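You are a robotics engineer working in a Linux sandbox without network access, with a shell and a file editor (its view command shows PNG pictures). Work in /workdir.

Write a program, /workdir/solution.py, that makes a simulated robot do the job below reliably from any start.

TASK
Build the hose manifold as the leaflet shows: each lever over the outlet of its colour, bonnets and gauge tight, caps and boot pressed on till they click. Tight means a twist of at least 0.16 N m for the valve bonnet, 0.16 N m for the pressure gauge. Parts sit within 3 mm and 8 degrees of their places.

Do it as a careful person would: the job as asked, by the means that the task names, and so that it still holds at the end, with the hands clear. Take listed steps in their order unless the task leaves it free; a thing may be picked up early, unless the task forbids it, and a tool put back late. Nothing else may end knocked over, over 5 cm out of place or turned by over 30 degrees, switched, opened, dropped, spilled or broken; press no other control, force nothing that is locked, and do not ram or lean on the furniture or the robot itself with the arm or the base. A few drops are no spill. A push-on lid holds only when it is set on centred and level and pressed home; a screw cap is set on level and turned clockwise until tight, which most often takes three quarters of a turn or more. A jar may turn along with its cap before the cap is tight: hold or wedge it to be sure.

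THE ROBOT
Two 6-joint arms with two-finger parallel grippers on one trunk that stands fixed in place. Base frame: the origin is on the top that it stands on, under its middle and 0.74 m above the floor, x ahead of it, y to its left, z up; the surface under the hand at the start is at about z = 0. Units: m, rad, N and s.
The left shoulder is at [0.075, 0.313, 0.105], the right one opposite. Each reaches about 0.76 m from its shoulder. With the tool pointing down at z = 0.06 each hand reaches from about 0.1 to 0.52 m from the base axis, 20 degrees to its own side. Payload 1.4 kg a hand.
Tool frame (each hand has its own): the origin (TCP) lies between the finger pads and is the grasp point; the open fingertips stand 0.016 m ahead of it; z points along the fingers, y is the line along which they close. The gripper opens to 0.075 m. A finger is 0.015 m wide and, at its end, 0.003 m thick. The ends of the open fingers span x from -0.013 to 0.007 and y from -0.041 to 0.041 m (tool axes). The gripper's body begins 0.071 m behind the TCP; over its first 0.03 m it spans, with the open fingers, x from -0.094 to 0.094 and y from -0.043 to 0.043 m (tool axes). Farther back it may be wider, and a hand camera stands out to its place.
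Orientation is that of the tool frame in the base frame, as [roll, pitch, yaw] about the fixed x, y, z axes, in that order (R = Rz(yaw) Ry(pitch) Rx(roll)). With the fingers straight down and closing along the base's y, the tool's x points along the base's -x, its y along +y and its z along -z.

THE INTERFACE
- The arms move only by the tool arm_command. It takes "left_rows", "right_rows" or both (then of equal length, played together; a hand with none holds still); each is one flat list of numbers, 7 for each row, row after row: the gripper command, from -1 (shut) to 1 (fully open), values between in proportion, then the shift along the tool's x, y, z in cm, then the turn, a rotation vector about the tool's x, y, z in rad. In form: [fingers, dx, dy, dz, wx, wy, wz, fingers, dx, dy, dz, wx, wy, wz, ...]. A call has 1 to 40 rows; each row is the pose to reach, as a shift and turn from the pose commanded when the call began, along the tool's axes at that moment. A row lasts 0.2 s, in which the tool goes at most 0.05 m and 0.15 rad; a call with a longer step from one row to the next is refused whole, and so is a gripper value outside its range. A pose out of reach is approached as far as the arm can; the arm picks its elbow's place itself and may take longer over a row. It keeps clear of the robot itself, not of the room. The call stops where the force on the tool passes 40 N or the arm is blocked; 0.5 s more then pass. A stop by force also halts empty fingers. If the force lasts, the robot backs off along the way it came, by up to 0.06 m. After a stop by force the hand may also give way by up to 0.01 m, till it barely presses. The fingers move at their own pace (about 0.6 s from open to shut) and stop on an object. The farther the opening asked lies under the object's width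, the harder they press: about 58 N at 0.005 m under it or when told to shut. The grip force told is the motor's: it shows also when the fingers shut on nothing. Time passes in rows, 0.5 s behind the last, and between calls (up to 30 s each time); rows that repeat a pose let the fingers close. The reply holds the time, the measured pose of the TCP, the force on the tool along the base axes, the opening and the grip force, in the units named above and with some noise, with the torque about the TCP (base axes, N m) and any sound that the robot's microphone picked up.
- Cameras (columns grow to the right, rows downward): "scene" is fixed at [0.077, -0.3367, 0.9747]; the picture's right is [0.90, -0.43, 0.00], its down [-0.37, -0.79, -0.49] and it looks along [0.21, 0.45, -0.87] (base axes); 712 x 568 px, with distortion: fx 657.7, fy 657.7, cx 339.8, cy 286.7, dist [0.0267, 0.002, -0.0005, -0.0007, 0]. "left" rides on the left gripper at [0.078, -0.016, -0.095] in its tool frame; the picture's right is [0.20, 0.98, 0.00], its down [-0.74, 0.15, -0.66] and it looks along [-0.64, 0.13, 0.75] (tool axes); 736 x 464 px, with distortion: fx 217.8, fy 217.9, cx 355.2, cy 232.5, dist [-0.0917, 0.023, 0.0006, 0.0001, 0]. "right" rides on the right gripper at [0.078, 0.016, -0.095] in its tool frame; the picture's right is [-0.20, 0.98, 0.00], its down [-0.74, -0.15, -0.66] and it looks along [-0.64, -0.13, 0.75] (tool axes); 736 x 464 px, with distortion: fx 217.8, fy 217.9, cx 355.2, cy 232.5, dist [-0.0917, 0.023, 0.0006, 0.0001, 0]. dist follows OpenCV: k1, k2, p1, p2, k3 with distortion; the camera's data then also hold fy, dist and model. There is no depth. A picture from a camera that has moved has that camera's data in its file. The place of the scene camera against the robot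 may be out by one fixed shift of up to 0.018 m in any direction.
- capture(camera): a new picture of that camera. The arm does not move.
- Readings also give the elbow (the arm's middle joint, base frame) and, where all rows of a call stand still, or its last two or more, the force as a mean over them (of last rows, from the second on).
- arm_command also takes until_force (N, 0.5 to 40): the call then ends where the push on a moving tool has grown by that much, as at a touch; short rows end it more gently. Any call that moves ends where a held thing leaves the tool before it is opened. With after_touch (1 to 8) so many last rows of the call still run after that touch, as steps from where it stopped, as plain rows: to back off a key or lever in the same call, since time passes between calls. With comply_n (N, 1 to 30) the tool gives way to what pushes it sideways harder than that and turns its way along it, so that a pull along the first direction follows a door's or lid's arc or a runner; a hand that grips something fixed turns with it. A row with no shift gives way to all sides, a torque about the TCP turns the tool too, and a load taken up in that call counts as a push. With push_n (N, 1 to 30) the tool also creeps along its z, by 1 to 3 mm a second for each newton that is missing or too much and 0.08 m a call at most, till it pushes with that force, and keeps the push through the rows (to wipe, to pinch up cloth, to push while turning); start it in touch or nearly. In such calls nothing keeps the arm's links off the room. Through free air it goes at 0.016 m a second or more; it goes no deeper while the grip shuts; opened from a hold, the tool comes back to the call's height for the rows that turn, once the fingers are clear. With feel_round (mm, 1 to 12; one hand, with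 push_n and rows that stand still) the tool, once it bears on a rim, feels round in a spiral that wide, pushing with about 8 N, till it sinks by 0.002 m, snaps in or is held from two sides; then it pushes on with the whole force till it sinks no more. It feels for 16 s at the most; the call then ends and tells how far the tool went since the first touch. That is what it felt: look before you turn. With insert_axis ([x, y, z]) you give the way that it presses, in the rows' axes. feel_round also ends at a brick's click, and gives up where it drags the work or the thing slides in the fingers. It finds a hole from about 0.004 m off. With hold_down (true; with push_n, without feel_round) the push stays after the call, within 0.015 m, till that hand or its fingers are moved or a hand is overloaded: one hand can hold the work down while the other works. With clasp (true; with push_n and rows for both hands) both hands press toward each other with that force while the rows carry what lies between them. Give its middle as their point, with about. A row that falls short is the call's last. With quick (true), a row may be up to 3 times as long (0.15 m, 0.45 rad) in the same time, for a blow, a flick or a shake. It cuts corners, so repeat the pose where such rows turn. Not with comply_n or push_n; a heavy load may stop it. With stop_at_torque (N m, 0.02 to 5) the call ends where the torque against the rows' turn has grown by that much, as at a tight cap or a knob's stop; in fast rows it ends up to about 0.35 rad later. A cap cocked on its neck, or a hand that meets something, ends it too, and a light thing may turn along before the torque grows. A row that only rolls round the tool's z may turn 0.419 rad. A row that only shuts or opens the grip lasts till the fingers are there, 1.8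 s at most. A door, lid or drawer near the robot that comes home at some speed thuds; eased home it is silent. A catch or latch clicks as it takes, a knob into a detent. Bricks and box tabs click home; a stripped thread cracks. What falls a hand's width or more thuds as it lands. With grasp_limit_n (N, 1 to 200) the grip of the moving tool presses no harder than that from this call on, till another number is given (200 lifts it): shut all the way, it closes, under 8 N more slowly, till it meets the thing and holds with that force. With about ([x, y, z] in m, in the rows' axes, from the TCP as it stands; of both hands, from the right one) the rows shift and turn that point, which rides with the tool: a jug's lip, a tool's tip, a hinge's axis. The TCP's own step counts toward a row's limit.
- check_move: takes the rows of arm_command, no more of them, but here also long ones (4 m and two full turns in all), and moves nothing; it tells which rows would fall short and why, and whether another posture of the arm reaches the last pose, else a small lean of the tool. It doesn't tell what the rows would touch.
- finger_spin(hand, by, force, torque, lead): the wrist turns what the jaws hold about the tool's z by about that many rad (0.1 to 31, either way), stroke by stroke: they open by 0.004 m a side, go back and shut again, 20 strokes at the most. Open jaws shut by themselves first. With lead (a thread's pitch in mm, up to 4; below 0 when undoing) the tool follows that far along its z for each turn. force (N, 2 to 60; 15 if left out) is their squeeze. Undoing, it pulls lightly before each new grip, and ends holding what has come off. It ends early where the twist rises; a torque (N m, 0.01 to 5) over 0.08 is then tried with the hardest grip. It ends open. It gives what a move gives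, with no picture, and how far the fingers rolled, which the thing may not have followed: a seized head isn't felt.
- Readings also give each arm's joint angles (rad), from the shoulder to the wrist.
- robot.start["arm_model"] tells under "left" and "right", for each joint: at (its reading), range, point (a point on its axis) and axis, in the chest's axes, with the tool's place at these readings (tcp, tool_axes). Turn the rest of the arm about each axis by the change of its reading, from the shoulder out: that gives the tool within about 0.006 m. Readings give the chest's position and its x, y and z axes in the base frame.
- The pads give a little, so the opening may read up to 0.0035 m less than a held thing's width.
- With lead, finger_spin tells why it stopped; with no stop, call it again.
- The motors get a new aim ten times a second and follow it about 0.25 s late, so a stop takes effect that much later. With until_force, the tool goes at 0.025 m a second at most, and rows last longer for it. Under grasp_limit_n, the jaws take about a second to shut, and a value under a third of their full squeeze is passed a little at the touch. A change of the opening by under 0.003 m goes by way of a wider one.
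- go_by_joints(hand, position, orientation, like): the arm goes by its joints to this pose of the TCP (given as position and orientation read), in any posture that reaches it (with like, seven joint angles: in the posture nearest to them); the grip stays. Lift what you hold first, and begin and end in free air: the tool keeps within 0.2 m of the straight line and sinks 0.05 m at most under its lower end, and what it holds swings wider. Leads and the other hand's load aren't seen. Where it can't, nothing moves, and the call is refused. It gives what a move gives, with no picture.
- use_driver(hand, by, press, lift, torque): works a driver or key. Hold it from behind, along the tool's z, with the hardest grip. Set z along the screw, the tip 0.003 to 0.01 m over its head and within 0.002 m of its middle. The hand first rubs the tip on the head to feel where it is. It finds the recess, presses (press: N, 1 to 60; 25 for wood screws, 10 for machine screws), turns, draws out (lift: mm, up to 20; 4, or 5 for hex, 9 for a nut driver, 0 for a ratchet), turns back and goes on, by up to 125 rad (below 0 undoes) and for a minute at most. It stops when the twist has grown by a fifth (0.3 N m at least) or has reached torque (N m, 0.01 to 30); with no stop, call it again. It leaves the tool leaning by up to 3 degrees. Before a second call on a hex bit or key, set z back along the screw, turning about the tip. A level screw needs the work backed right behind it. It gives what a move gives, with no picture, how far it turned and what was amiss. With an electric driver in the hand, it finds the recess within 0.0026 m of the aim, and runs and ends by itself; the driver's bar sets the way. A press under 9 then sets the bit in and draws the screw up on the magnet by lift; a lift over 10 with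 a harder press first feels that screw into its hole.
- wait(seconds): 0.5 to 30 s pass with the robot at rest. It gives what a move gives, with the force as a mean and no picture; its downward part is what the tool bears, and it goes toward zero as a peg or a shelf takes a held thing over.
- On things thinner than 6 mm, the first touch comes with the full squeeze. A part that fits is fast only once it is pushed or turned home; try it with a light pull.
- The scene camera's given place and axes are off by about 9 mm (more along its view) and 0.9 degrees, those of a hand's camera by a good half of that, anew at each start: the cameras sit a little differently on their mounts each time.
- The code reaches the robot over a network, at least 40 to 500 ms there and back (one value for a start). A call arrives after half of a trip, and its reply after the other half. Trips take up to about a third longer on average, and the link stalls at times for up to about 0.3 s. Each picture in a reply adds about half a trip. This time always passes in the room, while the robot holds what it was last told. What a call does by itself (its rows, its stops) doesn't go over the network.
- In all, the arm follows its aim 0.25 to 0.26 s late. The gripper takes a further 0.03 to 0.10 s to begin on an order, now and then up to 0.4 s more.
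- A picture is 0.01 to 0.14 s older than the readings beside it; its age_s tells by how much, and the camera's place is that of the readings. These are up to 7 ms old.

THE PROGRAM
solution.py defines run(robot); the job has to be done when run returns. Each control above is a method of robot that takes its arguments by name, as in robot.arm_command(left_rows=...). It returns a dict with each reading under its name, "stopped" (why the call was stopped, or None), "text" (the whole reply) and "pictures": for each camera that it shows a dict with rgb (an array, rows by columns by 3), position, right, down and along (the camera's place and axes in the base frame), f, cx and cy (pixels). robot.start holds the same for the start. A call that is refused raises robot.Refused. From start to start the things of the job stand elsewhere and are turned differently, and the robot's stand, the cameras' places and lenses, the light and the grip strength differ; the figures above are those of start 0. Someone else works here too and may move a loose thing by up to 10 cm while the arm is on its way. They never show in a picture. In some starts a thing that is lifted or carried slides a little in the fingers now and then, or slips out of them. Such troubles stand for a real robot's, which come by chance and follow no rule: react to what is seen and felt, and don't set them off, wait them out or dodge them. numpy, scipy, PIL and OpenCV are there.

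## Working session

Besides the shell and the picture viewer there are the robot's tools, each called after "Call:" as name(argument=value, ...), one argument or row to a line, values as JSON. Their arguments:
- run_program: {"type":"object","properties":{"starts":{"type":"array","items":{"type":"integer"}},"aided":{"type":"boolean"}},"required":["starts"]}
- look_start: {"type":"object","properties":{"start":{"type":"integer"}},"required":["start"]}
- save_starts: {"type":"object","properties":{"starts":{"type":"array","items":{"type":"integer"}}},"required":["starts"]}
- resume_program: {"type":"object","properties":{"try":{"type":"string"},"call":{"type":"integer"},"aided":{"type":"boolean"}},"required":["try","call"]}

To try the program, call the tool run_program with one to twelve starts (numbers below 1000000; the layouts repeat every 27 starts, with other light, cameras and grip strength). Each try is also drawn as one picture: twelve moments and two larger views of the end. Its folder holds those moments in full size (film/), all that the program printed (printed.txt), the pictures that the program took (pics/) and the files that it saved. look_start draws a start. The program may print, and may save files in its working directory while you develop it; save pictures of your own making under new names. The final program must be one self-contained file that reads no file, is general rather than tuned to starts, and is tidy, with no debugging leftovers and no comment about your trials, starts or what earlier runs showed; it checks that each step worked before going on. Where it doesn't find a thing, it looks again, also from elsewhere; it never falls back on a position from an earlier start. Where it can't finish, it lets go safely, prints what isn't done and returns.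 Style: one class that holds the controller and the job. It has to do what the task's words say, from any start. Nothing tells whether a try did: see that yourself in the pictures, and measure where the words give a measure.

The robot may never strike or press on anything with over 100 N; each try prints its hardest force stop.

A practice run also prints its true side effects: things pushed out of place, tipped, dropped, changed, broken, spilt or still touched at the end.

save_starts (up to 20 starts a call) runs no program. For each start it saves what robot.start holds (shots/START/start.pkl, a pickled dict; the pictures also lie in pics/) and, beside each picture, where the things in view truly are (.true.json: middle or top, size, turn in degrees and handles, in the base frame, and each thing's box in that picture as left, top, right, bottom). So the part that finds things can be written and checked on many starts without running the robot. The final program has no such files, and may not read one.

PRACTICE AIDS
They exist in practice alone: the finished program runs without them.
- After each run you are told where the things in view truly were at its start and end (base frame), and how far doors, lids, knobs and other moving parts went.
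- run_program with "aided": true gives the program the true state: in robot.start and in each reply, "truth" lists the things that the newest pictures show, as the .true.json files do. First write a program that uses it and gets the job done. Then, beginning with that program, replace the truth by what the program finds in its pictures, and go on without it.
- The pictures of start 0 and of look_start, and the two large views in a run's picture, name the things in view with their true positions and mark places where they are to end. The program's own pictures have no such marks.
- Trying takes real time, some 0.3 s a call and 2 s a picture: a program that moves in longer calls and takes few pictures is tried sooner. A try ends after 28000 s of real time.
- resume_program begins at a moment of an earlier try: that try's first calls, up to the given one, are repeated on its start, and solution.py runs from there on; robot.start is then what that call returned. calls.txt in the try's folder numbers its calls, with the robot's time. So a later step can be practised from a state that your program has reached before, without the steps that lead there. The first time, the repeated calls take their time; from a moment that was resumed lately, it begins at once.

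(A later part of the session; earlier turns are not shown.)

```bash
cd /workdir; cat src/d_see.py
```

```text
    # ---------------------------------------------------------------- seeing

    def camera_at(self, arm, q, errors):
        return self.tip(arm, q, errors) @ arm.mount @ nudge(errors[6:12])

    def look(self, arm):
        picture = self.robot.capture(camera=arm.name)["pictures"][arm.name]
        arm.q = self.blend(arm, camera_pose(picture) @ inv(arm.mount), arm.q, 0.004)
        image = cv2.GaussianBlur(np.asarray(picture["rgb"], np.float32), (0, 0), 0.6)
        view = Record(arm=arm, q=arm.q, pose=self.camera_at(arm, arm.q, arm.errors), image=image,
                      focal=np.array([picture["f"], picture["fy"]]), centre=np.array([picture["cx"], picture["cy"]]),
                      distortion=picture["dist"], varied=None)
        shown = np.zeros(image.shape[:2], np.uint8)
        shown[3:350, 3:-3] = 1
        for side in (1, -1):
            finger = [(x, side * (arm.width / 2 + y), z) for x, y, z in FINGER * MM]
            pixels = to_pixels(view, carry(inv(arm.mount @ nudge(arm.errors[6:12])), finger))
            hull = cv2.convexHull(np.round(pixels).astype(np.int32))
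            cv2.fillConvexPoly(shown, hull, 0)
            cv2.polylines(shown, [hull], True, 0, 4 if arm.errors.any() else 16)
        view.open = shown > 0
        if arm.grey is None:
            arm.grey = self.table_colour(view)
        view.colours = colours_of(image, arm.grey)
        return view

    def table_colour(self, view):
        spots = np.stack(np.meshgrid(np.arange(0.15, 0.56, 0.01), np.arange(-0.2, 0.6, 0.01), [0]), -1).reshape(-1, 3)
        spots = spots[carry(inv(view.pose), spots)[:, 2] > 0.1]
        pixels = project(view, spots)
        colours = value_at(view.image, pixels[value_at(view.open, pixels)])
        colours = colours[(colours.max(1) < 245) & (colours.min(1) > 40)]
        return np.median(colours / colours.mean(1, keepdims=True), axis=0)

    def spot(self, view, slack, near=None):
        """The things that a picture shows; slack is how far the camera's height may be off."""
        found = [self.sight(view, thing.kind, thing.frame, slack, search) for thing in self.things for search in (6, 16)
                 if near is not None and norm(thing.middle - near) < 0.01]
        patches = [(kind, main_solid(kind)) for kind in SHAPES] + [("gauge", GAUGE_STEM)]
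        for colour in {main.colour for _, main in patches}:
            mask = ((view.colours == colour) & view.open).astype(np.uint8)
            for contour in cv2.findContours(mask, cv2.RETR_EXTERNAL, cv2.CHAIN_APPROX_NONE)[0]:
                hull = cv2.convexHull(contour)
                if cv2.contourArea(hull) >= 25:
                    found += [self.sight(view, kind, frame, slack) for kind, main in patches if main.colour == colour
                              for frame in self.guesses(view, kind, main, hull, near)]
        kept = []
        for sighting in sorted(filter(None, found), key=lambda s: -s.score):
            if all(norm(sighting.pixel - other.pixel) * sighting.distance / view.focal[0] > 0.014 for other in kept):
                kept.append(sighting)
        return kept

    def guesses(self, view, kind, main, hull, near):
        """The ways in which a thing could rest so that its solid main shows as this patch of colour."""
        moments, eye, is_stem = cv2.moments(hull), view.pose[:3, 3], main is not main_solid(kind)
        pixel = np.array([moments["m10"], moments["m01"]]) / moments["m00"]
        for rest, headings in rests(kind)[is_stem:None if kind in self.unsteady else 1]:
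            middle = carry(rest, middle_of(kind, main))
            place = on_level(view, pixel, middle[2])[0]
            if norm(place - eye) > 0.58 or (near is not None and norm((place - near)[:2]) > 0.15):
                continue
            if "lever" in kind:
                patch = cv2.moments((on_level(view, hull[:, 0], middle[2])[:, :2] / MM).astype(np.float32))
                place = np.array([patch["m10"] / patch["m00"] * MM, patch["m01"] / patch["m00"] * MM, middle[2]])
                headings = np.arctan2(2 * patch["mu11"], patch["mu20"] - patch["mu02"]) / 2 + np.array([0, np.pi])
            ranked = []
            for heading in headings:
                frame = upright(place, heading) @ pose(-middle) @ rest
                if main.colour == WHITE and frame[:3, 2] @ unit(eye - place) < 0.2:
                    continue
                shape = placed([Record(**{**vars(main), "edges": "T" if main.colour == WHITE else "TB"})], frame)
                model = cv2.convexHull(project(view, edges_of(shape, eye, 0.005)[0]).astype(np.float32))
                common, area = cv2.intersectConvexConvex(model, hull.astype(np.float32))[0], cv2.contourArea(model)
                overlap = common / (area + moments["m00"] - common)
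                if overlap < 0.2 and "lever" not in kind:
                    break
                if overlap > 0.5:
                    ranked.append((edge_score(view, SHAPES[kind], frame) if is_stem else overlap, frame))
            yield from (frame for _, frame in sorted(ranked, key=lambda r: -r[0])[:2])

    def sight(self, view, kind, frame, slack, search=0):
        """Fits one thing near frame; None if it isn't there. For a thing that is expected within
        search pixels, a clear outline is enough."""
        solids = lying_shape(kind, frame)
        turns = 0.2 if abs(frame[2, 2]) < 0.95 or not solids[0].round else 0
        frame, edges = fit(view, solids, frame, [0.01, 0.01, slack, 3 * slack, 3 * slack, turns], search or 3,
                           pivot=middle_of(kind))
        if kind == "plug" and turns and edges > 0.35:  # only its stem tells which way it lies
            frame = max(frame, frame @ END_FOR_END, key=lambda way: edge_score(view, PLUG_STEM, way))
            edges *= edge_score(view, PLUG_STEM, frame) > 0.4
        colour, shown = colour_match(view, solids, frame) if edges > 0.35 else (0, 0)
        if search and edges > 0.45:
            colour = max(colour, 0.7)
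        if colour < 0.35 or shown < 0.7:
            return None
        middle = carry(frame, middle_of(kind))
        return Record(kind=kind, view=view, frame=frame, pixel=project(view, middle), jacobian=None,
                      score=edges * min(colour + 0.2, 1), distance=norm(middle - view.pose[:3, 3]))

    def resting_frame(self, sighting, table=0.0):
        """Where a sighted thing rests, given that it rests on the table at that height."""
        kind, frame = sighting.kind, sighting.frame
        rest = min((rest for rest, _ in rests(kind)), key=lambda r: abs(r[2, 2] - frame[2, 2]))
        middle = carry(rest, middle_of(kind))
        heading = bearing((frame @ inv(rest))[:3, 0])
        return upright(on_level(sighting.view, sighting.pixel, middle[2] + table)[0], heading) @ pose(-middle) @ rest

    def gather(self, sightings, gate):
        """Groups sightings into things."""
        things = []
        for sighting in sorted(sightings, key=lambda s: s.distance / s.score):
            frame = self.resting_frame(sighting)
            middle = carry(frame, middle_of(sighting.kind))
            same = [t for t in things if t.kind == sighting.kind and abs(t.middle[2] - middle[2]) < 1e-3
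                    and all(s.view is not sighting.view for s in t.sightings)]
            thing = min(same, key=lambda t: norm(t.middle - middle), default=None)
            if thing and norm(thing.middle - middle) < gate * (sighting.distance / 0.3) ** 1.5:
                thing.sightings.append(sighting)
            else:
                things.append(Record(kind=sighting.kind, frame=frame, middle=middle, sightings=[sighting]))
        return things

    def fingertip_pixels(self, views):
        """Where the tips of the open fingers show; they are what stays dark in all pictures."""
        light = np.percentile([view.image.mean(2) for view in views], 70, axis=0).astype(np.float32)
        arm, tips = views[0].arm, []
        for x, y in np.round(to_pixels(views[0], carry(inv(arm.mount), OPEN_TIPS))).astype(int):
            patch = cv2.resize(light[y - 28:y + 36, x - 28:x + 28], None, fx=4, fy=4, interpolation=cv2.INTER_CUBIC)
            dark = patch < (np.percentile(patch, 5) + np.median(patch[:100])) / 2
            labels = cv2.connectedComponents(dark.astype(np.uint8))[1]
            rows, columns = np.nonzero(labels == np.bincount(labels[-1], labels[-1] > 0).argmax())
            tips.append([(columns[rows < rows.min() + 10].mean() - 1.5) / 4 + x - 28, rows.min() / 4 - 0.5 + y - 28])
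        return np.array(tips)

    def measures(self, view, points):
        """Where points, given in the camera's frame, show in the picture, and how far off they are."""
        return np.c_[to_pixels(view, points), norm(points, axis=1)]

    def calibrate(self, marks, tolerance, rounds=3):
        """Finds the errors of the joints and camera mounts that make all sightings and touches agree."""
        marks = [mark for mark in marks if len(mark.sightings) > 1]
        size, changes = 2 * (ERRORS + len(marks)), 1e-5 * np.eye(ERRORS)
        for _ in range(rounds):
            normal, pull = np.eye(size) * 10, np.zeros(size)

            def add(columns, jacobian, miss, weight):
                normal[np.ix_(columns, columns)] += jacobian.T * weight @ jacobian
                pull[columns] += jacobian.T * weight @ miss

            for index, mark in enumerate(marks):
                for s in mark.sightings:
                    expected = self.measures(s.view, carry(inv(s.view.pose), mark.middle[None]))[0]
                    if s.jacobian is None:
                        points = [carry(v, mark.middle) for v in self.varied(s.view)]
                        points += [carry(inv(s.view.pose), mark.middle + 1e-5 * e) for e in np.eye(3)[:2]]
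                        s.jacobian = (self.measures(s.view, np.array(points)) - expected).T / 1e-5
                    columns = np.r_[np.arange(ERRORS) + ERRORS * (s.view.arm is self.right),
                                    2 * (ERRORS + index) + np.arange(2)]
                    noise = np.r_[[np.hypot(0.6, 0.12 / s.distance)] * 2, 0.1 * s.distance ** 2 if s.distance < 0.21 else 1]
                    miss = np.r_[s.pixel, s.distance] - expected
                    add(columns, s.jacobian, miss, (s.score / noise) ** 2 / (1 + (norm(miss / noise) / tolerance) ** 2))
            for index, arm in enumerate(self.arms):
                view, columns = next(v for v in self.shots if v.arm is arm), np.arange(ERRORS) + ERRORS * index
                tips = [to_pixels(view, carry(inv(arm.mount @ nudge(arm.errors[6:12] + 1e-5 * e)), OPEN_TIPS)).ravel()
                        for e in np.eye(7)[:, 1:]]
                add(columns[6:12], (np.array(tips[1:]) - tips[0]).T / 1e-5, arm.tip_pixels.ravel() - tips[0], 3.0)
                add(columns, np.diag(1 / ERROR_SIZES), -arm.errors / ERROR_SIZES, 1.0)
                for touch in arm.touches:
                    height = self.tip_height(arm, touch.q)
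                    if touch.slope is None:
                        touch.slope = np.array([[self.tip_height(arm, touch.q, arm.errors + e) - height for e in changes]]) / 1e-5
                    add(columns, touch.slope, np.array([-height]), 1 / (0.0005 ** 2 + (height / 6) ** 2))
            step = np.linalg.solve(normal, pull)
            for index, arm in enumerate(self.arms):
                arm.errors = arm.errors + step[ERRORS * index:ERRORS * (index + 1)]
            for mark, shift in zip(marks, step[2 * ERRORS:].reshape(-1, 2)):
                mark.middle, mark.frame = mark.middle + [*shift, 0], moved(mark.frame, [*shift, 0])
            for view in self.shots:
                view.pose = self.camera_at(view.arm, view.q, view.arm.errors)

    def varied(self, view):
        """The base frame as the camera sees it, with each error of the arm changed a little."""
        if view.varied is None or view.varied[0] is not view.pose:
            view.varied = view.pose, [inv(self.camera_at(view.arm, view.q, view.arm.errors + 1e-5 * e)) for e in np.eye(ERRORS)]
        return view.varied[1]

    def map_table(self, views):
        """Calibrates the arms from these pictures and lists the things in them, the surest first."""
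        self.shots += views
        sightings = [s for view in views for s in self.spot(view, 0.012) if s.score > 0.45]
        for gate, tolerance, distance in ((0.03, 12, 0.36), (0.02, 5, 0.45), (0.01, 2.5, 0.6)):
            self.calibrate(self.gather([s for s in sightings if s.distance < distance], gate), tolerance)
        sightings = [s for view in views for s in self.spot(view, 0.002) if s.score > 0.4]
        things = self.gather(sightings, 0.006)
        self.calibrate(things, 1.5)
        for thing in things:
            thing.support = sum(s.score ** 2 for s in thing.sightings)
        return things

    def lies_free(self, sighting):
        """Whether this can be a loose thing, rather than a piece of the manifold or a drawing on the leaflet."""
        eye, fixtures = sighting.view.pose[:3, 3], self.fixtures()
        middle = carry(self.resting_frame(sighting), middle_of(sighting.kind))[None]
        return (sighting.kind not in ("seat", "port") and cast(fixtures, eye, middle - eye)[0][0] > 1
                and clearance(fixtures, middle)[0] > 0)

    def update_map(self, view, near=None):
        """Enters what a new picture shows lying about; returns those things."""
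        shown = []
        for sighting in self.spot(view, 0.004, near):
            if sighting.score < 0.4 or not self.lies_free(sighting):
                continue
            frame = self.resting_frame(sighting)
            middle = carry(frame, middle_of(sighting.kind))
            same = [t for t in self.things if t.kind == sighting.kind and norm(t.middle - middle) < 0.02
                    and abs(t.frame[2, 2] - frame[2, 2]) < 0.1 and all(t is not other for other in shown)]
            thing = max(same, key=lambda t: t.support, default=None)
            if thing is None:
                thing = self.enter_thing(sighting.kind, frame, 0)
            if all(sighting.distance / sighting.score < s.distance / s.score for s in thing.sightings):
                thing.frame = moved(frame, thing.middle - middle)
            thing.sightings.append(sighting)
            thing.support += sighting.score ** 2
            shown.append(thing)
        view.image = view.colours = view.open = None
        self.shots.append(view)
        for tolerance in (5, 1.5):
            self.calibrate(self.marks, tolerance, rounds=1)
        return shown

    def enter_thing(self, kind, frame, support):
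        thing = Record(kind=kind, frame=frame, middle=carry(frame, middle_of(kind)), sightings=[], support=support)
        self.things.append(thing)
        self.marks.append(thing)
        return thing
```

```bash
cd /workdir; sed -n 1,440p src/e_job.py
```

```text
    # ---------------------------------------------------------------- the survey

    def tour(self, arm, aside=0):
        """Takes pictures of the arm's side of the table, from lookouts that are turned aside by some degrees."""
        for index, (heading, reach, height, tilt, roll) in enumerate(LOOKOUTS[arm.name]):
            heading = rad(heading + arm.side * aside)
            goal = hand_pose(arm.base + polar(heading, reach) + UP * height, heading, rad(tilt), rad(roll + aside))
            if index:
                self.follow(arm, self.joint_path(arm, self.swing(arm, self.tip(arm), goal)))
            else:
                self.fly(arm, goal, WIDEST)
            yield self.look(arm)

    def survey(self):
        """Calibrates the arms, and finds the manifold and the parts."""
        self.park(self.left)
        self.park(self.right)
        views = []
        for arm in (self.right, self.left):
            views += self.tour(arm)
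            arm.tip_pixels = self.fingertip_pixels([view for view in views if view.arm is arm])
        self.marks = self.map_table(views)
        self.find_body(views)
        self.find_leaflet(views)
        for thing in self.marks:
            thing.support = sum(s.score ** 2 for s in thing.sightings if self.lies_free(s))
        for thing in sorted(self.marks, key=lambda t: -t.support):
            if thing.support > 0.45 and all(norm((thing.middle - other.middle)[:2]) > 0.022 for other in self.things):
                self.things.append(thing)
        for view in views:
            view.image = view.colours = view.open = None
        self.say("errors", *[a.errors[k:k + 6] for a in self.arms for k in (0, 6)]) #D
        self.say("body", self.body[:3, 3], np.degrees(bearing(self.body[:3, 0])), [v.name for v in self.valves]) #D
        self.say("things", " | ".join(k + " " + " ".join("%.1f%s" % (t.support, "L" * int(t.frame[2, 2] < .9)) for t in self.things if t.kind == k) for k in SHAPES)) #D

    def find_body(self, views):
        """Finds the manifold from its seats and port, and reads the colours of its outlets."""
        places = np.array([(0, PITCH, 0), (0, 0, 0), (0, -PITCH, 0), PORT])
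        kinds = ("seat", "seat", "seat", "port")

        def matches(body):
            return [(place, t) for place, kind in zip(places, kinds) for t in self.marks
                    if t.kind == kind and norm((carry(body, place) - t.middle)[:2]) < 0.007]

        marks = [t for t in self.marks if t.kind in kinds]
        bodies = [upright(one.middle * [1, 1, 0], bearing(other.middle - one.middle) - bearing(places[j] - places[i]))
                  @ pose(-places[i]) for one, other in permutations(marks, 2) for i, j in permutations(range(4), 2)
                  if (one.kind, other.kind) == (kinds[i], kinds[j])]
        found = max(map(matches, bodies), key=lambda pairs: sum(t.support ** 0.5 for _, t in pairs), default=[])
        if len(found) < 3:
            raise Trouble("the manifold is not in sight")
        model, seen = np.array([p for p, _ in found]), np.array([t.middle * [1, 1, 0] for _, t in found])
        one, other = model - model.mean(0), seen - seen.mean(0)
        self.body = upright(seen.mean(0), np.arctan2(np.cross(one, other)[:, 2].sum(), (one * other).sum())) @ pose(-model.mean(0))
        band = np.array([(x, 22 * np.sin(a), 30 + 22 * np.cos(a)) for x in (-49, -45, -41) for a in (-0.6, 0, 0.6)]) * MM
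        names, votes = ("green", "yellow", "blue"), np.zeros((3, 3))
        for view, (index, place) in product(views, enumerate(places[:3])):
            points = carry(self.body, place + band)
            if unit(carry(inv(view.pose), points))[:, 2].min() > 0.55:
                pixels = project(view, points)
                colours = value_at(view.colours, pixels)[value_at(view.open, pixels)]
                votes[index] += [(colours == colour).sum() for colour in (GREEN, BRASS, BLUE)]
        self.say("votes", votes.tolist()) #D
        order = max(permutations(range(3)), key=lambda order: votes[range(3), order].sum())
        *self.valves, self.port = (Record(name=name, frame=self.body @ pose(place), solids=SHAPES[kind], done=[],
                                          heading=0.0)
                                   for name, place, kind in zip([*(names[i] for i in order), "port"], places, kinds))

    def find_leaflet(self, views):
        """Finds the foot of the leaflet behind the manifold, which shows as a straight step from grey to white."""
        ahead, aside = self.body[0, 3] + np.arange(0.08, 0.3, 0.002), self.body[1, 3] + np.arange(-0.45, 0.45, 0.005)
        spots = np.stack(np.meshgrid(ahead, aside, [0], indexing="ij"), -1).reshape(-1, 3)
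        total = count = 0
        for view in views:
            pixels, eye = project(view, spots), view.pose[:3, 3]
            shows = value_at(view.open, pixels) & (unit(carry(inv(view.pose), spots))[:, 2] > 0.45)
            shows = (shows & (cast(self.fixtures(), eye, spots - eye)[0] > 1)).reshape(len(ahead), -1)
            light = np.log(value_at(view.image, pixels).mean(1) + 1).reshape(len(ahead), -1)
            both = shows[6:] & shows[:-6]
            total, count = total + both * np.clip(light[6:] - light[:-6], -0.25, 0.25), count + both
        width = round(2 * LEAFLET[0].half[1] / 0.005)
        steps = cv2.blur(total / np.maximum(count, 1), (width, 3), borderType=cv2.BORDER_CONSTANT)
        row, column = np.unravel_index(steps.argmax(), steps.shape)
        self.say("leaflet", np.array([ahead[row + 3], aside[column]]), "%.2f" % steps.max()) #D
        self.leaflet = placed(LEAFLET, pose((ahead[row + 3], aside[column], 0)))

    def fixtures(self):
        stations = [s for station in (*self.valves, self.port) for s in placed(station.solids, station.frame)]
        return placed(BODY, self.body) + stations + self.leaflet

    def obstacles(self, arm, near, but=None, reach=0.17):
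        """The solids round a place that an arm has to keep clear of. What seems to lie in the thing but is that thing."""
        things = [placed(SHAPES[thing.kind], thing.frame) for thing in without(self.things, but) if thing.support > 0.45]
        solids = [s for thing in things if not but or clearance(thing, but.middle[None])[0] > 0.007 for s in thing]
        solids += self.fixtures() + ROBOT + placed(ARM_BASE, pose(without(self.arms, arm)[0].base))
        return [s for s in solids if norm((s.frame[:3, 3] - near)[:2]) < reach + norm(s.half)]

    def obstacles_round(self, station):
        foot = station.frame[:3, 3]
        return [s for s in self.obstacles(self.left, foot) if norm((s.frame[:3, 3] - foot)[:2]) > 0.03]

    # ---------------------------------------------------------------- planning

    def room_for(self, arm, hand, opening, obstacles, rise=0.012):
        """How much room the hand has in a pose. It counts as little when the arm is nearly stretched or the wrist is
        near its stop, since the hand then steers badly.

        It is below zero if the hand can't get there, or can't rise from there."""
        finger = FINGER_POINTS + [0, opening / 2, 0]
        local = np.vstack([finger, finger * [1, -1, 1], PALM_POINTS])
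        points = carry(hand, local)
        room = min(clearance(obstacles, points).min(), points[local[:, 2] < -0.05, 2].min() + 0.004)
        outward = (hand[:3, 3] - arm.base) * [1, 1, 0]
        for back in np.arange(0, norm(outward) - SWING_REACH[1], 0.05):
            room = min(room, clearance(self.leaflet, points + UP * 0.1 - unit(outward) * back).min())
        q = self.joints_for(arm, hand) if room > 0 else None
        q = None if q is None else self.joints_for(arm, moved(hand, UP * rise), q)
        return -1 if q is None else min(room, 0.035 * (q[2] - ELBOW_STRAIGHT) ** 2, 0.1 * (arm.limits[1, 3] - q[3]))

    def room_by_robot(self, arm, hand):
        """How far the hand can stray from a pose near one of the arms' bases before the robot would meet itself."""
        if all(norm((hand[:3, 3] - a.base)[:2]) > 0.19 and norm(((hand @ arm.mount)[:3, 3] - a.base)[:2]) > 0.11 for a in self.arms):
            return 1.0
        try:
            path = self.route(arm, hand)
            path = path[::-(len(path) // 18 + 1)][::-1]
            rooms = [-1] * len(path)
            for room, stray in ((-1, 0.003), (0.003, 0.009)):
                for angle, height in product(rad([45, 135, 225, 315]), (0.018, -stray / 2)):
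                    path += self.joint_path(arm, [moved(hand, polar(angle, stray) + UP * height)])
                    rooms.append(room)
            answer = self.robot.check_move(**self.rows_for(arm, path))["text"]
        except (Trouble, self.robot.Refused):
            return -1
        short = re.search(r"fall short: row (\d+)", answer)
        self.say("      check", len(path), answer[:90]) #D
        return rooms[int(short[1]) - 1] if short else 0.009

    def opening_for(self, kind):
        return min(PARTS[kind].width + 0.022, WIDEST)

    def holding(self, in_hand, foot, heading):
        """The hand's pose that holds a thing upright with its foot there."""
        return upright(foot, heading) @ inv(in_hand)

    def mounting_room(self, kind, in_hand, station, heading):
        part, obstacles = PARTS[kind], self.obstacles_round(station)
        low = max(part.home, 0.075 - part.grip)
        hands = [self.holding(in_hand, station.frame[:3, 3] + UP * low, heading - twist)
                 for twist in {0, FIRST_TWIST * bool(part.turns)}]
        return min(self.room_for(self.left, hand, self.opening_for(kind), obstacles, top_of(station.solids) + 0.007 - low)
                   for hand in hands)

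    def mounting_heading(self, kind, in_hand, station):
        """Which way a part, held like this, should point as it is mounted, and the hand's room then."""
        inward = bearing(self.left.base - station.frame[:3, 3]) + FIRST_TWIST / 2 * bool(PARTS[kind].turns)
        ways = []
        for heading in [station.heading] if "lever" in kind else inward + rad([0, 12, -12, 24, -24, 36, -36]):
            ways.append((heading, self.mounting_room(kind, in_hand, station, heading)))
            if ways[-1][1] > AMPLE_ROOM:
                break
        return max(ways, key=lambda way: way[1])

    def lever_heading(self, kind, valve):
        """The way nearest to its outlet in which a lever can be set on."""
        outlet, inward = bearing(-self.body[:3, 0]), bearing(self.left.base - valve.frame[:3, 3])
        in_hand = inv(hand_pose(UP * 0.003, np.pi, rad(28)))
        for room, heading in product((AMPLE_ROOM, LEAST_ROOM), outlet + np.sign(wrap(inward - outlet)) * rad(np.arange(0, 66, 8))):
            if abs(wrap(heading - inward)) < rad(62) and self.mounting_room(kind, in_hand, valve, heading) > room:
                return heading
        raise DeadEnd(f"the {valve.name} valve is out of reach")

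    def grasps(self, thing):
        """The ways of gripping a thing. Each costs the more, the more awkward it is and the more it is like one
        that was tried there in vain."""
        kind, lean, inverted = thing.kind, thing.frame[:3, 2], thing.kind in self.inverted
        for arm in self.arms:
            outward, reach = bearing(thing.middle - arm.base), norm((thing.middle - arm.base)[:2])
            if reach > 0.78 or arm.side * outward < rad(-125) or on_edge(kind, thing.frame):
                continue
            tried = [g for g in self.tried if g.arm is arm and norm(g.thing.middle - thing.middle) < 0.03]
            if "lever" in kind:
                heading = bearing(thing.frame[:3, 0])
                ways = [(heading + np.pi, 0, 0)] + [(heading + flip + rad(skew), rad(skew), 0.055)
                                                   for flip in (0, np.pi) for skew in range(-48, 49, 12)]
            elif abs(lean[2]) < 0.95:
                ways = [(bearing(lean) + flip, 0, 0) for flip in (0, np.pi)]
            else:
                ways = [(outward + rad(offset), 0, 0) for offset in range(-105, 106, 15)]
            lowest = -50 if lean[2] < 0.95 else -32 if inverted else -20 if reach < 0.17 else 7
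            for (yaw, skew, along), tilt in product(ways, range(lowest, 70 if reach > 0.5 else 53, 3)):
                grasp = Record(thing=thing, arm=arm, yaw=yaw, tilt=rad(tilt), skew=skew, along=along,
                               opening=min(self.opening_for(kind) + 0.03 * abs(skew), WIDEST))
                in_hand = tilt + np.degrees(np.arctan2(lean @ polar(yaw), lean[2]))
                grasp.direct = arm is self.left and not along and 0 <= in_hand <= 31 and not inverted
                grasp.turns_over = arm is self.left and not along and tilt < -27 and inverted
                best_tilt = -32 if grasp.turns_over else PARTS[kind].tilt
                grasp.cost = (abs((in_hand if grasp.direct else tilt) - best_tilt) + 0.4 * abs(np.degrees(skew))
                              + RELAY_COST * (inverted and not grasp.turns_over)
                              + 0.12 * abs(np.degrees(wrap(yaw - outward))) + RELAY_COST * (not grasp.direct) + 15 * (reach < 0.17)
                              + sum(12 for g in tried if abs(wrap(g.yaw - yaw)) < rad(20) and abs(g.tilt - rad(tilt)) < rad(7)))
                yield grasp

    def grasp_poses(self, grasp, frame):
        """The hand's pose for a grasp of a thing at frame, and that thing's pose in the shut hand."""
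        kind, height = grasp.thing.kind, PARTS[grasp.thing.kind].grip
        above = (height == 0) * 0.009 * abs(np.sin(grasp.tilt)) - 0.005 * norm(frame[:2, 2])
        beyond = polar(grasp.yaw, (0.004 if height else 0.008) * np.sin(grasp.tilt) * (abs(frame[2, 2]) > 0.95))
        hand = hand_pose(carry(frame, (grasp.along, 0, height)) + UP * above + beyond, grasp.yaw, grasp.tilt)
        if "lever" in kind:
            heading = grasp.yaw + np.round((bearing(frame[:3, 0]) - grasp.yaw) / np.pi) * np.pi
            return hand, inv(hand) @ upright(carry(frame, (grasp.along, 0, 0)), heading) @ pose((-grasp.along, 0, 0))
        across = unit(np.cross(-hand[:3, 1], frame[:3, 2]))
        return hand, inv(hand) @ pose(frame[:3, 3], np.c_[across, np.cross(frame[:3, 2], across), frame[:3, 2]])

    def plan(self, things, station):
        """The best grasp by which one of the things can be mounted, or put down in a better place."""
        obstacles = {(id(t), arm.name): self.obstacles(arm, t.middle, but=t) for t, arm in product(things, self.arms)}
        best, headings = None, {}
        for grasp in sorted((grasp for thing in things for grasp in self.grasps(thing)), key=lambda grasp: grasp.cost):
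            if best and grasp.cost > best.cost:
                break
            arm, thing, (hand, in_hand) = grasp.arm, grasp.thing, self.grasp_poses(grasp, grasp.thing.frame)
            room = self.room_for(arm, hand, grasp.opening, obstacles[id(thing), arm.name])
            if room < 0.001:
                continue
            key = id(thing), grasp.tilt
            if grasp.direct and key not in headings:
                headings[key] = self.mounting_heading(thing.kind, in_hand, station)
            if grasp.direct and headings[key][1] > LEAST_ROOM:
                heading, cost = headings[key][0], grasp.cost + 4000 * max(AMPLE_ROOM - headings[key][1], 0)
            else:
                heading, cost = None, grasp.cost + 2 * RELAY_COST * grasp.direct
                hands = [stance @ inv(in_hand) for stance in stances(thing.kind, thing.frame)]
                over_table = max(palm_height(h) if h[2, 2] < max(hand[2, 2] + 0.01, -0.66) else -1 for h in hands)
                if over_table < 0:
                    continue
                room = min(room, over_table + 0.004)
            if not best or cost + tightness(room) < best.cost:
                room = min(room, self.room_by_robot(arm, hand))
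            if room >= 0.001 and (not best or cost + tightness(room) < best.cost):
                best = Record(**{**vars(grasp), "cost": cost + tightness(room), "room": room, "heading": heading})
        return best

    def free_place(self, arm):
        """The pose in which to put the held thing down, so that the left hand can take it well; else as it lay."""
        kind, in_hand = arm.held.kind, arm.held.frame
        spots = np.array([(x, y, 0.0) for x in np.arange(0.1, 0.5, 0.02) for y in np.arange(-0.14, 0.7, 0.02)])
        free = clearance(self.obstacles(arm, spots.mean(0), reach=1), spots)
        reach, own = (norm(spots - a.base, axis=1) for a in (self.left, arm))
        costs = 600 * np.maximum(0.075 - free, 0) + 60 * abs(reach - 0.33) + 150 * np.maximum(own - 0.38, 0)
        costs += 1000 * np.maximum(0.23 - np.minimum(reach, own), 0)
        facing, inverted = (self.left if "lever" in kind else arm).base, kind in self.inverted
        ways = [stance for stance in stances(kind, arm.held.lay) if palm_height(stance @ inv(in_hand)) > -0.006]
        places = [(costs[i] + 0.1 * abs(abs(offset) - 90 * inverted) + 30 * (stance[2, 2] < 0.95),
                   upright(spots[i], bearing(facing - spots[i]) + rad(offset)) @ stance)
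                  for i in np.argsort(costs)[:60] for offset in range(-180, 180, 15) for stance in ways]
        for _, frame in sorted(places, key=lambda place: place[0]):
            spot, hand = frame[:3, 3], moved(frame, UP * 0.006) @ inv(in_hand)
            obstacles, points = self.obstacles(arm, spot), edges_of(placed(SHAPES[kind], frame), spot + UP, 0.01)[0]
            if (clearance(obstacles, points).min() > 0.012 and self.room_for(arm, hand, self.opening_for(kind), obstacles) > 0.004
                    and self.room_by_robot(arm, hand) > 0.004):
                if frame[2, 2] > 0.95 and not inverted:
                    return frame
                again = self.plan([Record(kind=kind, frame=frame, middle=carry(frame, middle_of(kind)))], self.station)
                if again and again.arm is self.left and again.room > 0.004 and again.turns_over == inverted:
                    return frame
        return arm.held.lay

    # ---------------------------------------------------------------- taking and putting down

    def fetch(self, kind, station):
        """Gets a part into the left hand, held so that it can be mounted; returns which way it should point then."""
        asides = [9, 18]
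        for attempt in range(14):
            wanted = 1 if station is self.port or "lever" in kind else sum(kind not in v.done for v in self.valves)
            things = sorted((t for t in self.things if t.kind == kind), key=lambda t: -t.support)[:wanted]
            if "lever" in kind and kind in self.unsteady and things:
                self.tell_side(things[0])
            grasp = self.plan(things, station)
            awkward = grasp and attempt < 4 and (grasp.room < 0.0025 or grasp.tilt > rad(35) and not PARTS[kind].grip)
            if (grasp is None or awkward) and any(self.drag(*way) for way in product(things, self.arms)):
                continue
            if grasp is None and not asides:
                raise DeadEnd(f"no {kind} is within reach")
            if grasp is None:
                self.search(kind, asides.pop(0))
            elif self.pick(grasp):
                if grasp.heading is not None:
                    return grasp.heading
                (self.turn_over if grasp.turns_over else self.put_down)(grasp.arm)
        raise Trouble(f"the {kind} could not be picked up")

    def tell_side(self, thing):
        """Finds out which way up a lever lies, by looking across it from both sides. Against the far edge of its
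        handle, the mouth of its hole lies 2 mm higher if it is upside down."""
        arm, obstacles, rises = self.left, self.obstacles(self.left, thing.middle), []
        self.inverted.discard(thing.kind)
        for side in () if on_edge(thing.kind, thing.frame) else (1, -1):
            hands = (hand_pose(carry(thing.frame, (0.035, 0, 0.05)), bearing(side * thing.frame[:3, 1]) + rad(skew), rad(tilt))
                     for tilt in (30, 20) for skew in (0, 15, -15, 30, -30))
            hand = next((hand for hand in hands if self.room_for(arm, hand, WIDEST, obstacles) > 0.005
                         and self.room_by_robot(arm, hand) > 0.004), None)
            if hand is None:
                continue
            self.fly(arm, hand, WIDEST)
            view = self.look(arm)
            sighting = self.sight(view, thing.kind, thing.frame, 0.004, 25)
            self.say("   side view", bool(sighting)) #D
            if sighting:
                edge = solid((23, 0.1), 14.1, 14.3, PLAIN, at=(60.3, side * 8.3, 0), edges="T")
                by_edge, clear = fit(view, [edge], sighting.frame, [0.002, 0.002, 0, 0, 0, 0.05], 2, pivot=middle_of(thing.kind))
                by_hole, shown = fit(view, [LEVER_HOLE], by_edge, [0.002, 0.002, 0, 0, 0, 0], 3)
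                ray = carry(inv(by_edge), view.pose[:3, 3]) - UP * LEVER_HOLE.high
                if clear > 0.88 and shown > 0.3:
                    rises.append(-(inv(by_edge) @ by_hole)[1, 3] * ray[2] / ray[1])
                self.say("   STEP", np.array(rises), "%.2f %.2f" % (clear, shown)) #D
                self.truth("lever") #D
        if rises:
            self.unsteady.remove(thing.kind)
            if np.mean(rises) > 0:
                self.inverted.add(thing.kind)

    def search(self, kind, aside):
        """Looks over the table again, from other places, till a thing of a kind is well seen."""
        self.say("search", kind) #D
        self.things = [t for t in self.things if t.kind != kind]
        self.unsteady.add(kind)
        for arm in sorted(self.arms, key=lambda arm: arm.parked):
            for view in self.tour(arm, aside):
                if any(t.kind == kind and t.support > 1.2 for t in self.update_map(view)):
                    return

    def viewpoints(self, arm, thing, hand, opening):
        """Poses from which to look at a thing that the hand is bound for; the first is over the hand's pose there."""
        hover, lean = moved(hand, UP * 0.085), hand[:3, 2] * [1, 1, 0]
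        back = moved(hover, -0.06 * lean)
        if norm(lean) > 0.42 and self.room_for(arm, back, opening, self.obstacles(arm, back[:3, 3], but=thing)) > 0.005:
            yield back
        yield hover
        earlier = [self.tip(arm, s.view.q) for s in sorted(thing.sightings, key=lambda s: s.distance / s.score) if s.view.arm is arm]
        yield from [place for place in earlier if place[2, 3] > 0.13 and norm((place - hover)[:3, 3]) > 0.04][:1]
        outward, reach = bearing(thing.middle - arm.base), norm((thing.middle - arm.base)[:2])
        yield hand_pose(arm.base + polar(outward, np.clip(reach - 0.04, 0.18, 0.54)) + UP * TRAVEL_HEIGHT, outward, rad(8), rad(60))

    def find_below(self, arm, thing, hand, opening):
        """Brings the hand over its pose at a thing; whether the thing is seen to lie there still."""
        planned, axis, known = thing.frame, 0 if "lever" in thing.kind else 2, len(self.marks)
        for place in self.viewpoints(arm, thing, hand, opening):
            self.fly(arm, place, opening)
            seen = self.sees(self.look(arm), thing)
            if seen or any(t.kind == thing.kind and t.support > 0.45 for t in self.marks[known:]):
                break
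            self.say("   not seen") #D
        if not seen:
            self.say("   gone") #D
            self.things = without(self.things, thing)
            return False
        thing.frame = self.resting_frame(thing.sightings[-1])
        thing.middle = carry(thing.frame, middle_of(thing.kind))
        self.say("   look1", (thing.frame - planned)[:3, 3], "%.2f" % thing.sightings[-1].score) #D
        if norm((thing.frame - planned)[:3, 3]) > 0.012 or thing.frame[:3, axis] @ planned[:3, axis] < np.cos(rad(12)):
            return False
        if norm((place - hand)[:2, 3]) > 0.05:
            self.fly(arm, moved(hand, UP * 0.085))
        elif norm((place - hand)[:2, 3]) > 0.001:
            self.glide(arm, moved(hand, UP * 0.085), rest=0)
        return True

    def drag_way(self, thing, arm):
        """Hand poses that draw a far, flat thing nearer, or roll a lever off its edge; None if there are none.

        For a far thing the hand lies on its side, which lets it reach farther."""
        outward, obstacles = bearing(thing.middle - arm.base), self.obstacles(arm, thing.middle, but=thing)
        rim = edges_of(placed(SHAPES[thing.kind], thing.frame), thing.middle + UP, 0.01)[0]
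        if on_edge(thing.kind, thing.frame):
            shifts = [side * 0.025 * thing.frame[:3, 2] for side in (1, -1)]
            gap, tilts, rolls = 0, np.arange(8, 60, 8), (0, 45, -45, 90, -90)
        elif rim[:, 2].max() < 0.03 and 0.55 < norm(thing.middle - arm.base) < 0.8:
            shifts = [polar(outward + rad(aside), -length) for aside in range(-60, 61, 20) for length in (0.05, 0.09)]
            gap, tilts, rolls = 0.012, np.arange(40, 65, 4), (90, -90)
        else:
            return None
        top = thing.middle * [1, 1, 0] + UP * (rim[:, 2].max() + 0.002)

        def hands(shift, tilt, roll):
            return [hand_pose(top + shift * share, outward, tilt, roll) for share in np.linspace(0, 1, 4)]

        def merit(way):
            room = min(self.room_for(arm, hand, 0, obstacles) for hand in hands(*way))
            return min(room, 0.006) + 0.05 * (0.1 + way[0] @ polar(outward + np.pi) - 0.01 * way[1]) if room > 0.002 else -1

        shifts = [shift for shift in shifts if all(clearance(obstacles, rim + shift * share).min() > gap for share in (0.5, 1))]
        ways = sorted(((merit(way), hands(*way)) for way in product(shifts, rad(tilts), rad(rolls))), key=lambda way: -way[0])
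        return next((way for merit, way in ways if merit > 0 and min(self.room_by_robot(arm, hand) for hand in way[::3]) > 0), None)

    def drag(self, thing, arm):
        """Moves a thing with the shut fingertips on its top; False if that can't be tried."""
        way = self.drag_way(thing, arm)
        if way is None:
            return False
        shift, planned = (way[-1] - way[0])[:3, 3], thing.middle
        self.say("drag", thing.kind, arm.name, thing.middle, shift, way[0][:3, 2]) #D
        if self.find_below(arm, thing, way[0], 0.04):
            start = moved(way[0], thing.middle - planned + 0.004 * way[0][:3, 2] * [1, 1, 0] - self.dip_drift(arm, 0.008))
            self.glide(arm, start, opening=0, rest=2)
            self.steer(arm, start[:3, 3], 0.002, height_tolerance=0.003, tries=3)
            self.touch_down(arm)
            self.say("   on top", self.tip(arm)[:3, 3] - thing.middle * [1, 1, 0]) #D
            self.truth(thing.kind.split()[-1]) #D
            top, count = self.tip(arm), round(norm(shift) / 0.004)
            path = self.joint_path(arm, [moved(top, shift * (i + 1) / count) for i in range(count)])
            self.follow(arm, [q - 10 * self.jacobian(arm, q)[2] / STIFFNESS for q in [arm.q] * 2 + path])
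            self.say("   dragged to", (self.tip(arm) - top)[:3, 3], self.reply[arm.name + "_wrist_force"]) #D
            if self.tip_height(arm) > 0.5 * main_solid(thing.kind).high - 0.002:
                self.things = without(self.things, thing)
                self.enter_thing(thing.kind, moved(thing.frame, (self.tip(arm) - top)[:3, 3] * [1, 1, 0]), 10)
            self.rest(arm)
            self.glide(arm, moved(self.tip(arm), UP * 0.05))
        return True

    def pick(self, grasp):
        """Picks a thing up; False if it isn't where it was."""
        arm, thing, part = grasp.arm, grasp.thing, PARTS[grasp.thing.kind]
        self.say("pick", thing.kind, arm.name, thing.middle, "yaw %.0f tilt %.0f skew %.0f" % tuple(np.degrees([wrap(grasp.yaw - bearing(thing.middle - arm.base)), grasp.tilt, grasp.skew])), "room %.0f" % (1000 * grasp.room), "direct" if grasp.heading is not None else "relay") #D
        self.tried.append(grasp)
        for _ in range(2):
            planned = thing.frame
            if not self.find_below(arm, thing, self.grasp_poses(grasp, planned)[0], grasp.opening):
                return False
            frame = thing.frame
            if "lever" in thing.kind:
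                grasp.yaw += wrap(bearing(frame[:3, 0]) - bearing(planned[:3, 0]))
            hand = self.grasp_poses(grasp, frame)[0]
            if self.room_for(arm, hand, grasp.opening, self.obstacles(arm, thing.middle, but=thing)) < min(0.001, grasp.room / 4):
                self.say("   no room") #D
                return False
            if not self.glide(arm, moved(hand, UP * 0.016), rest=2):
                return False
```

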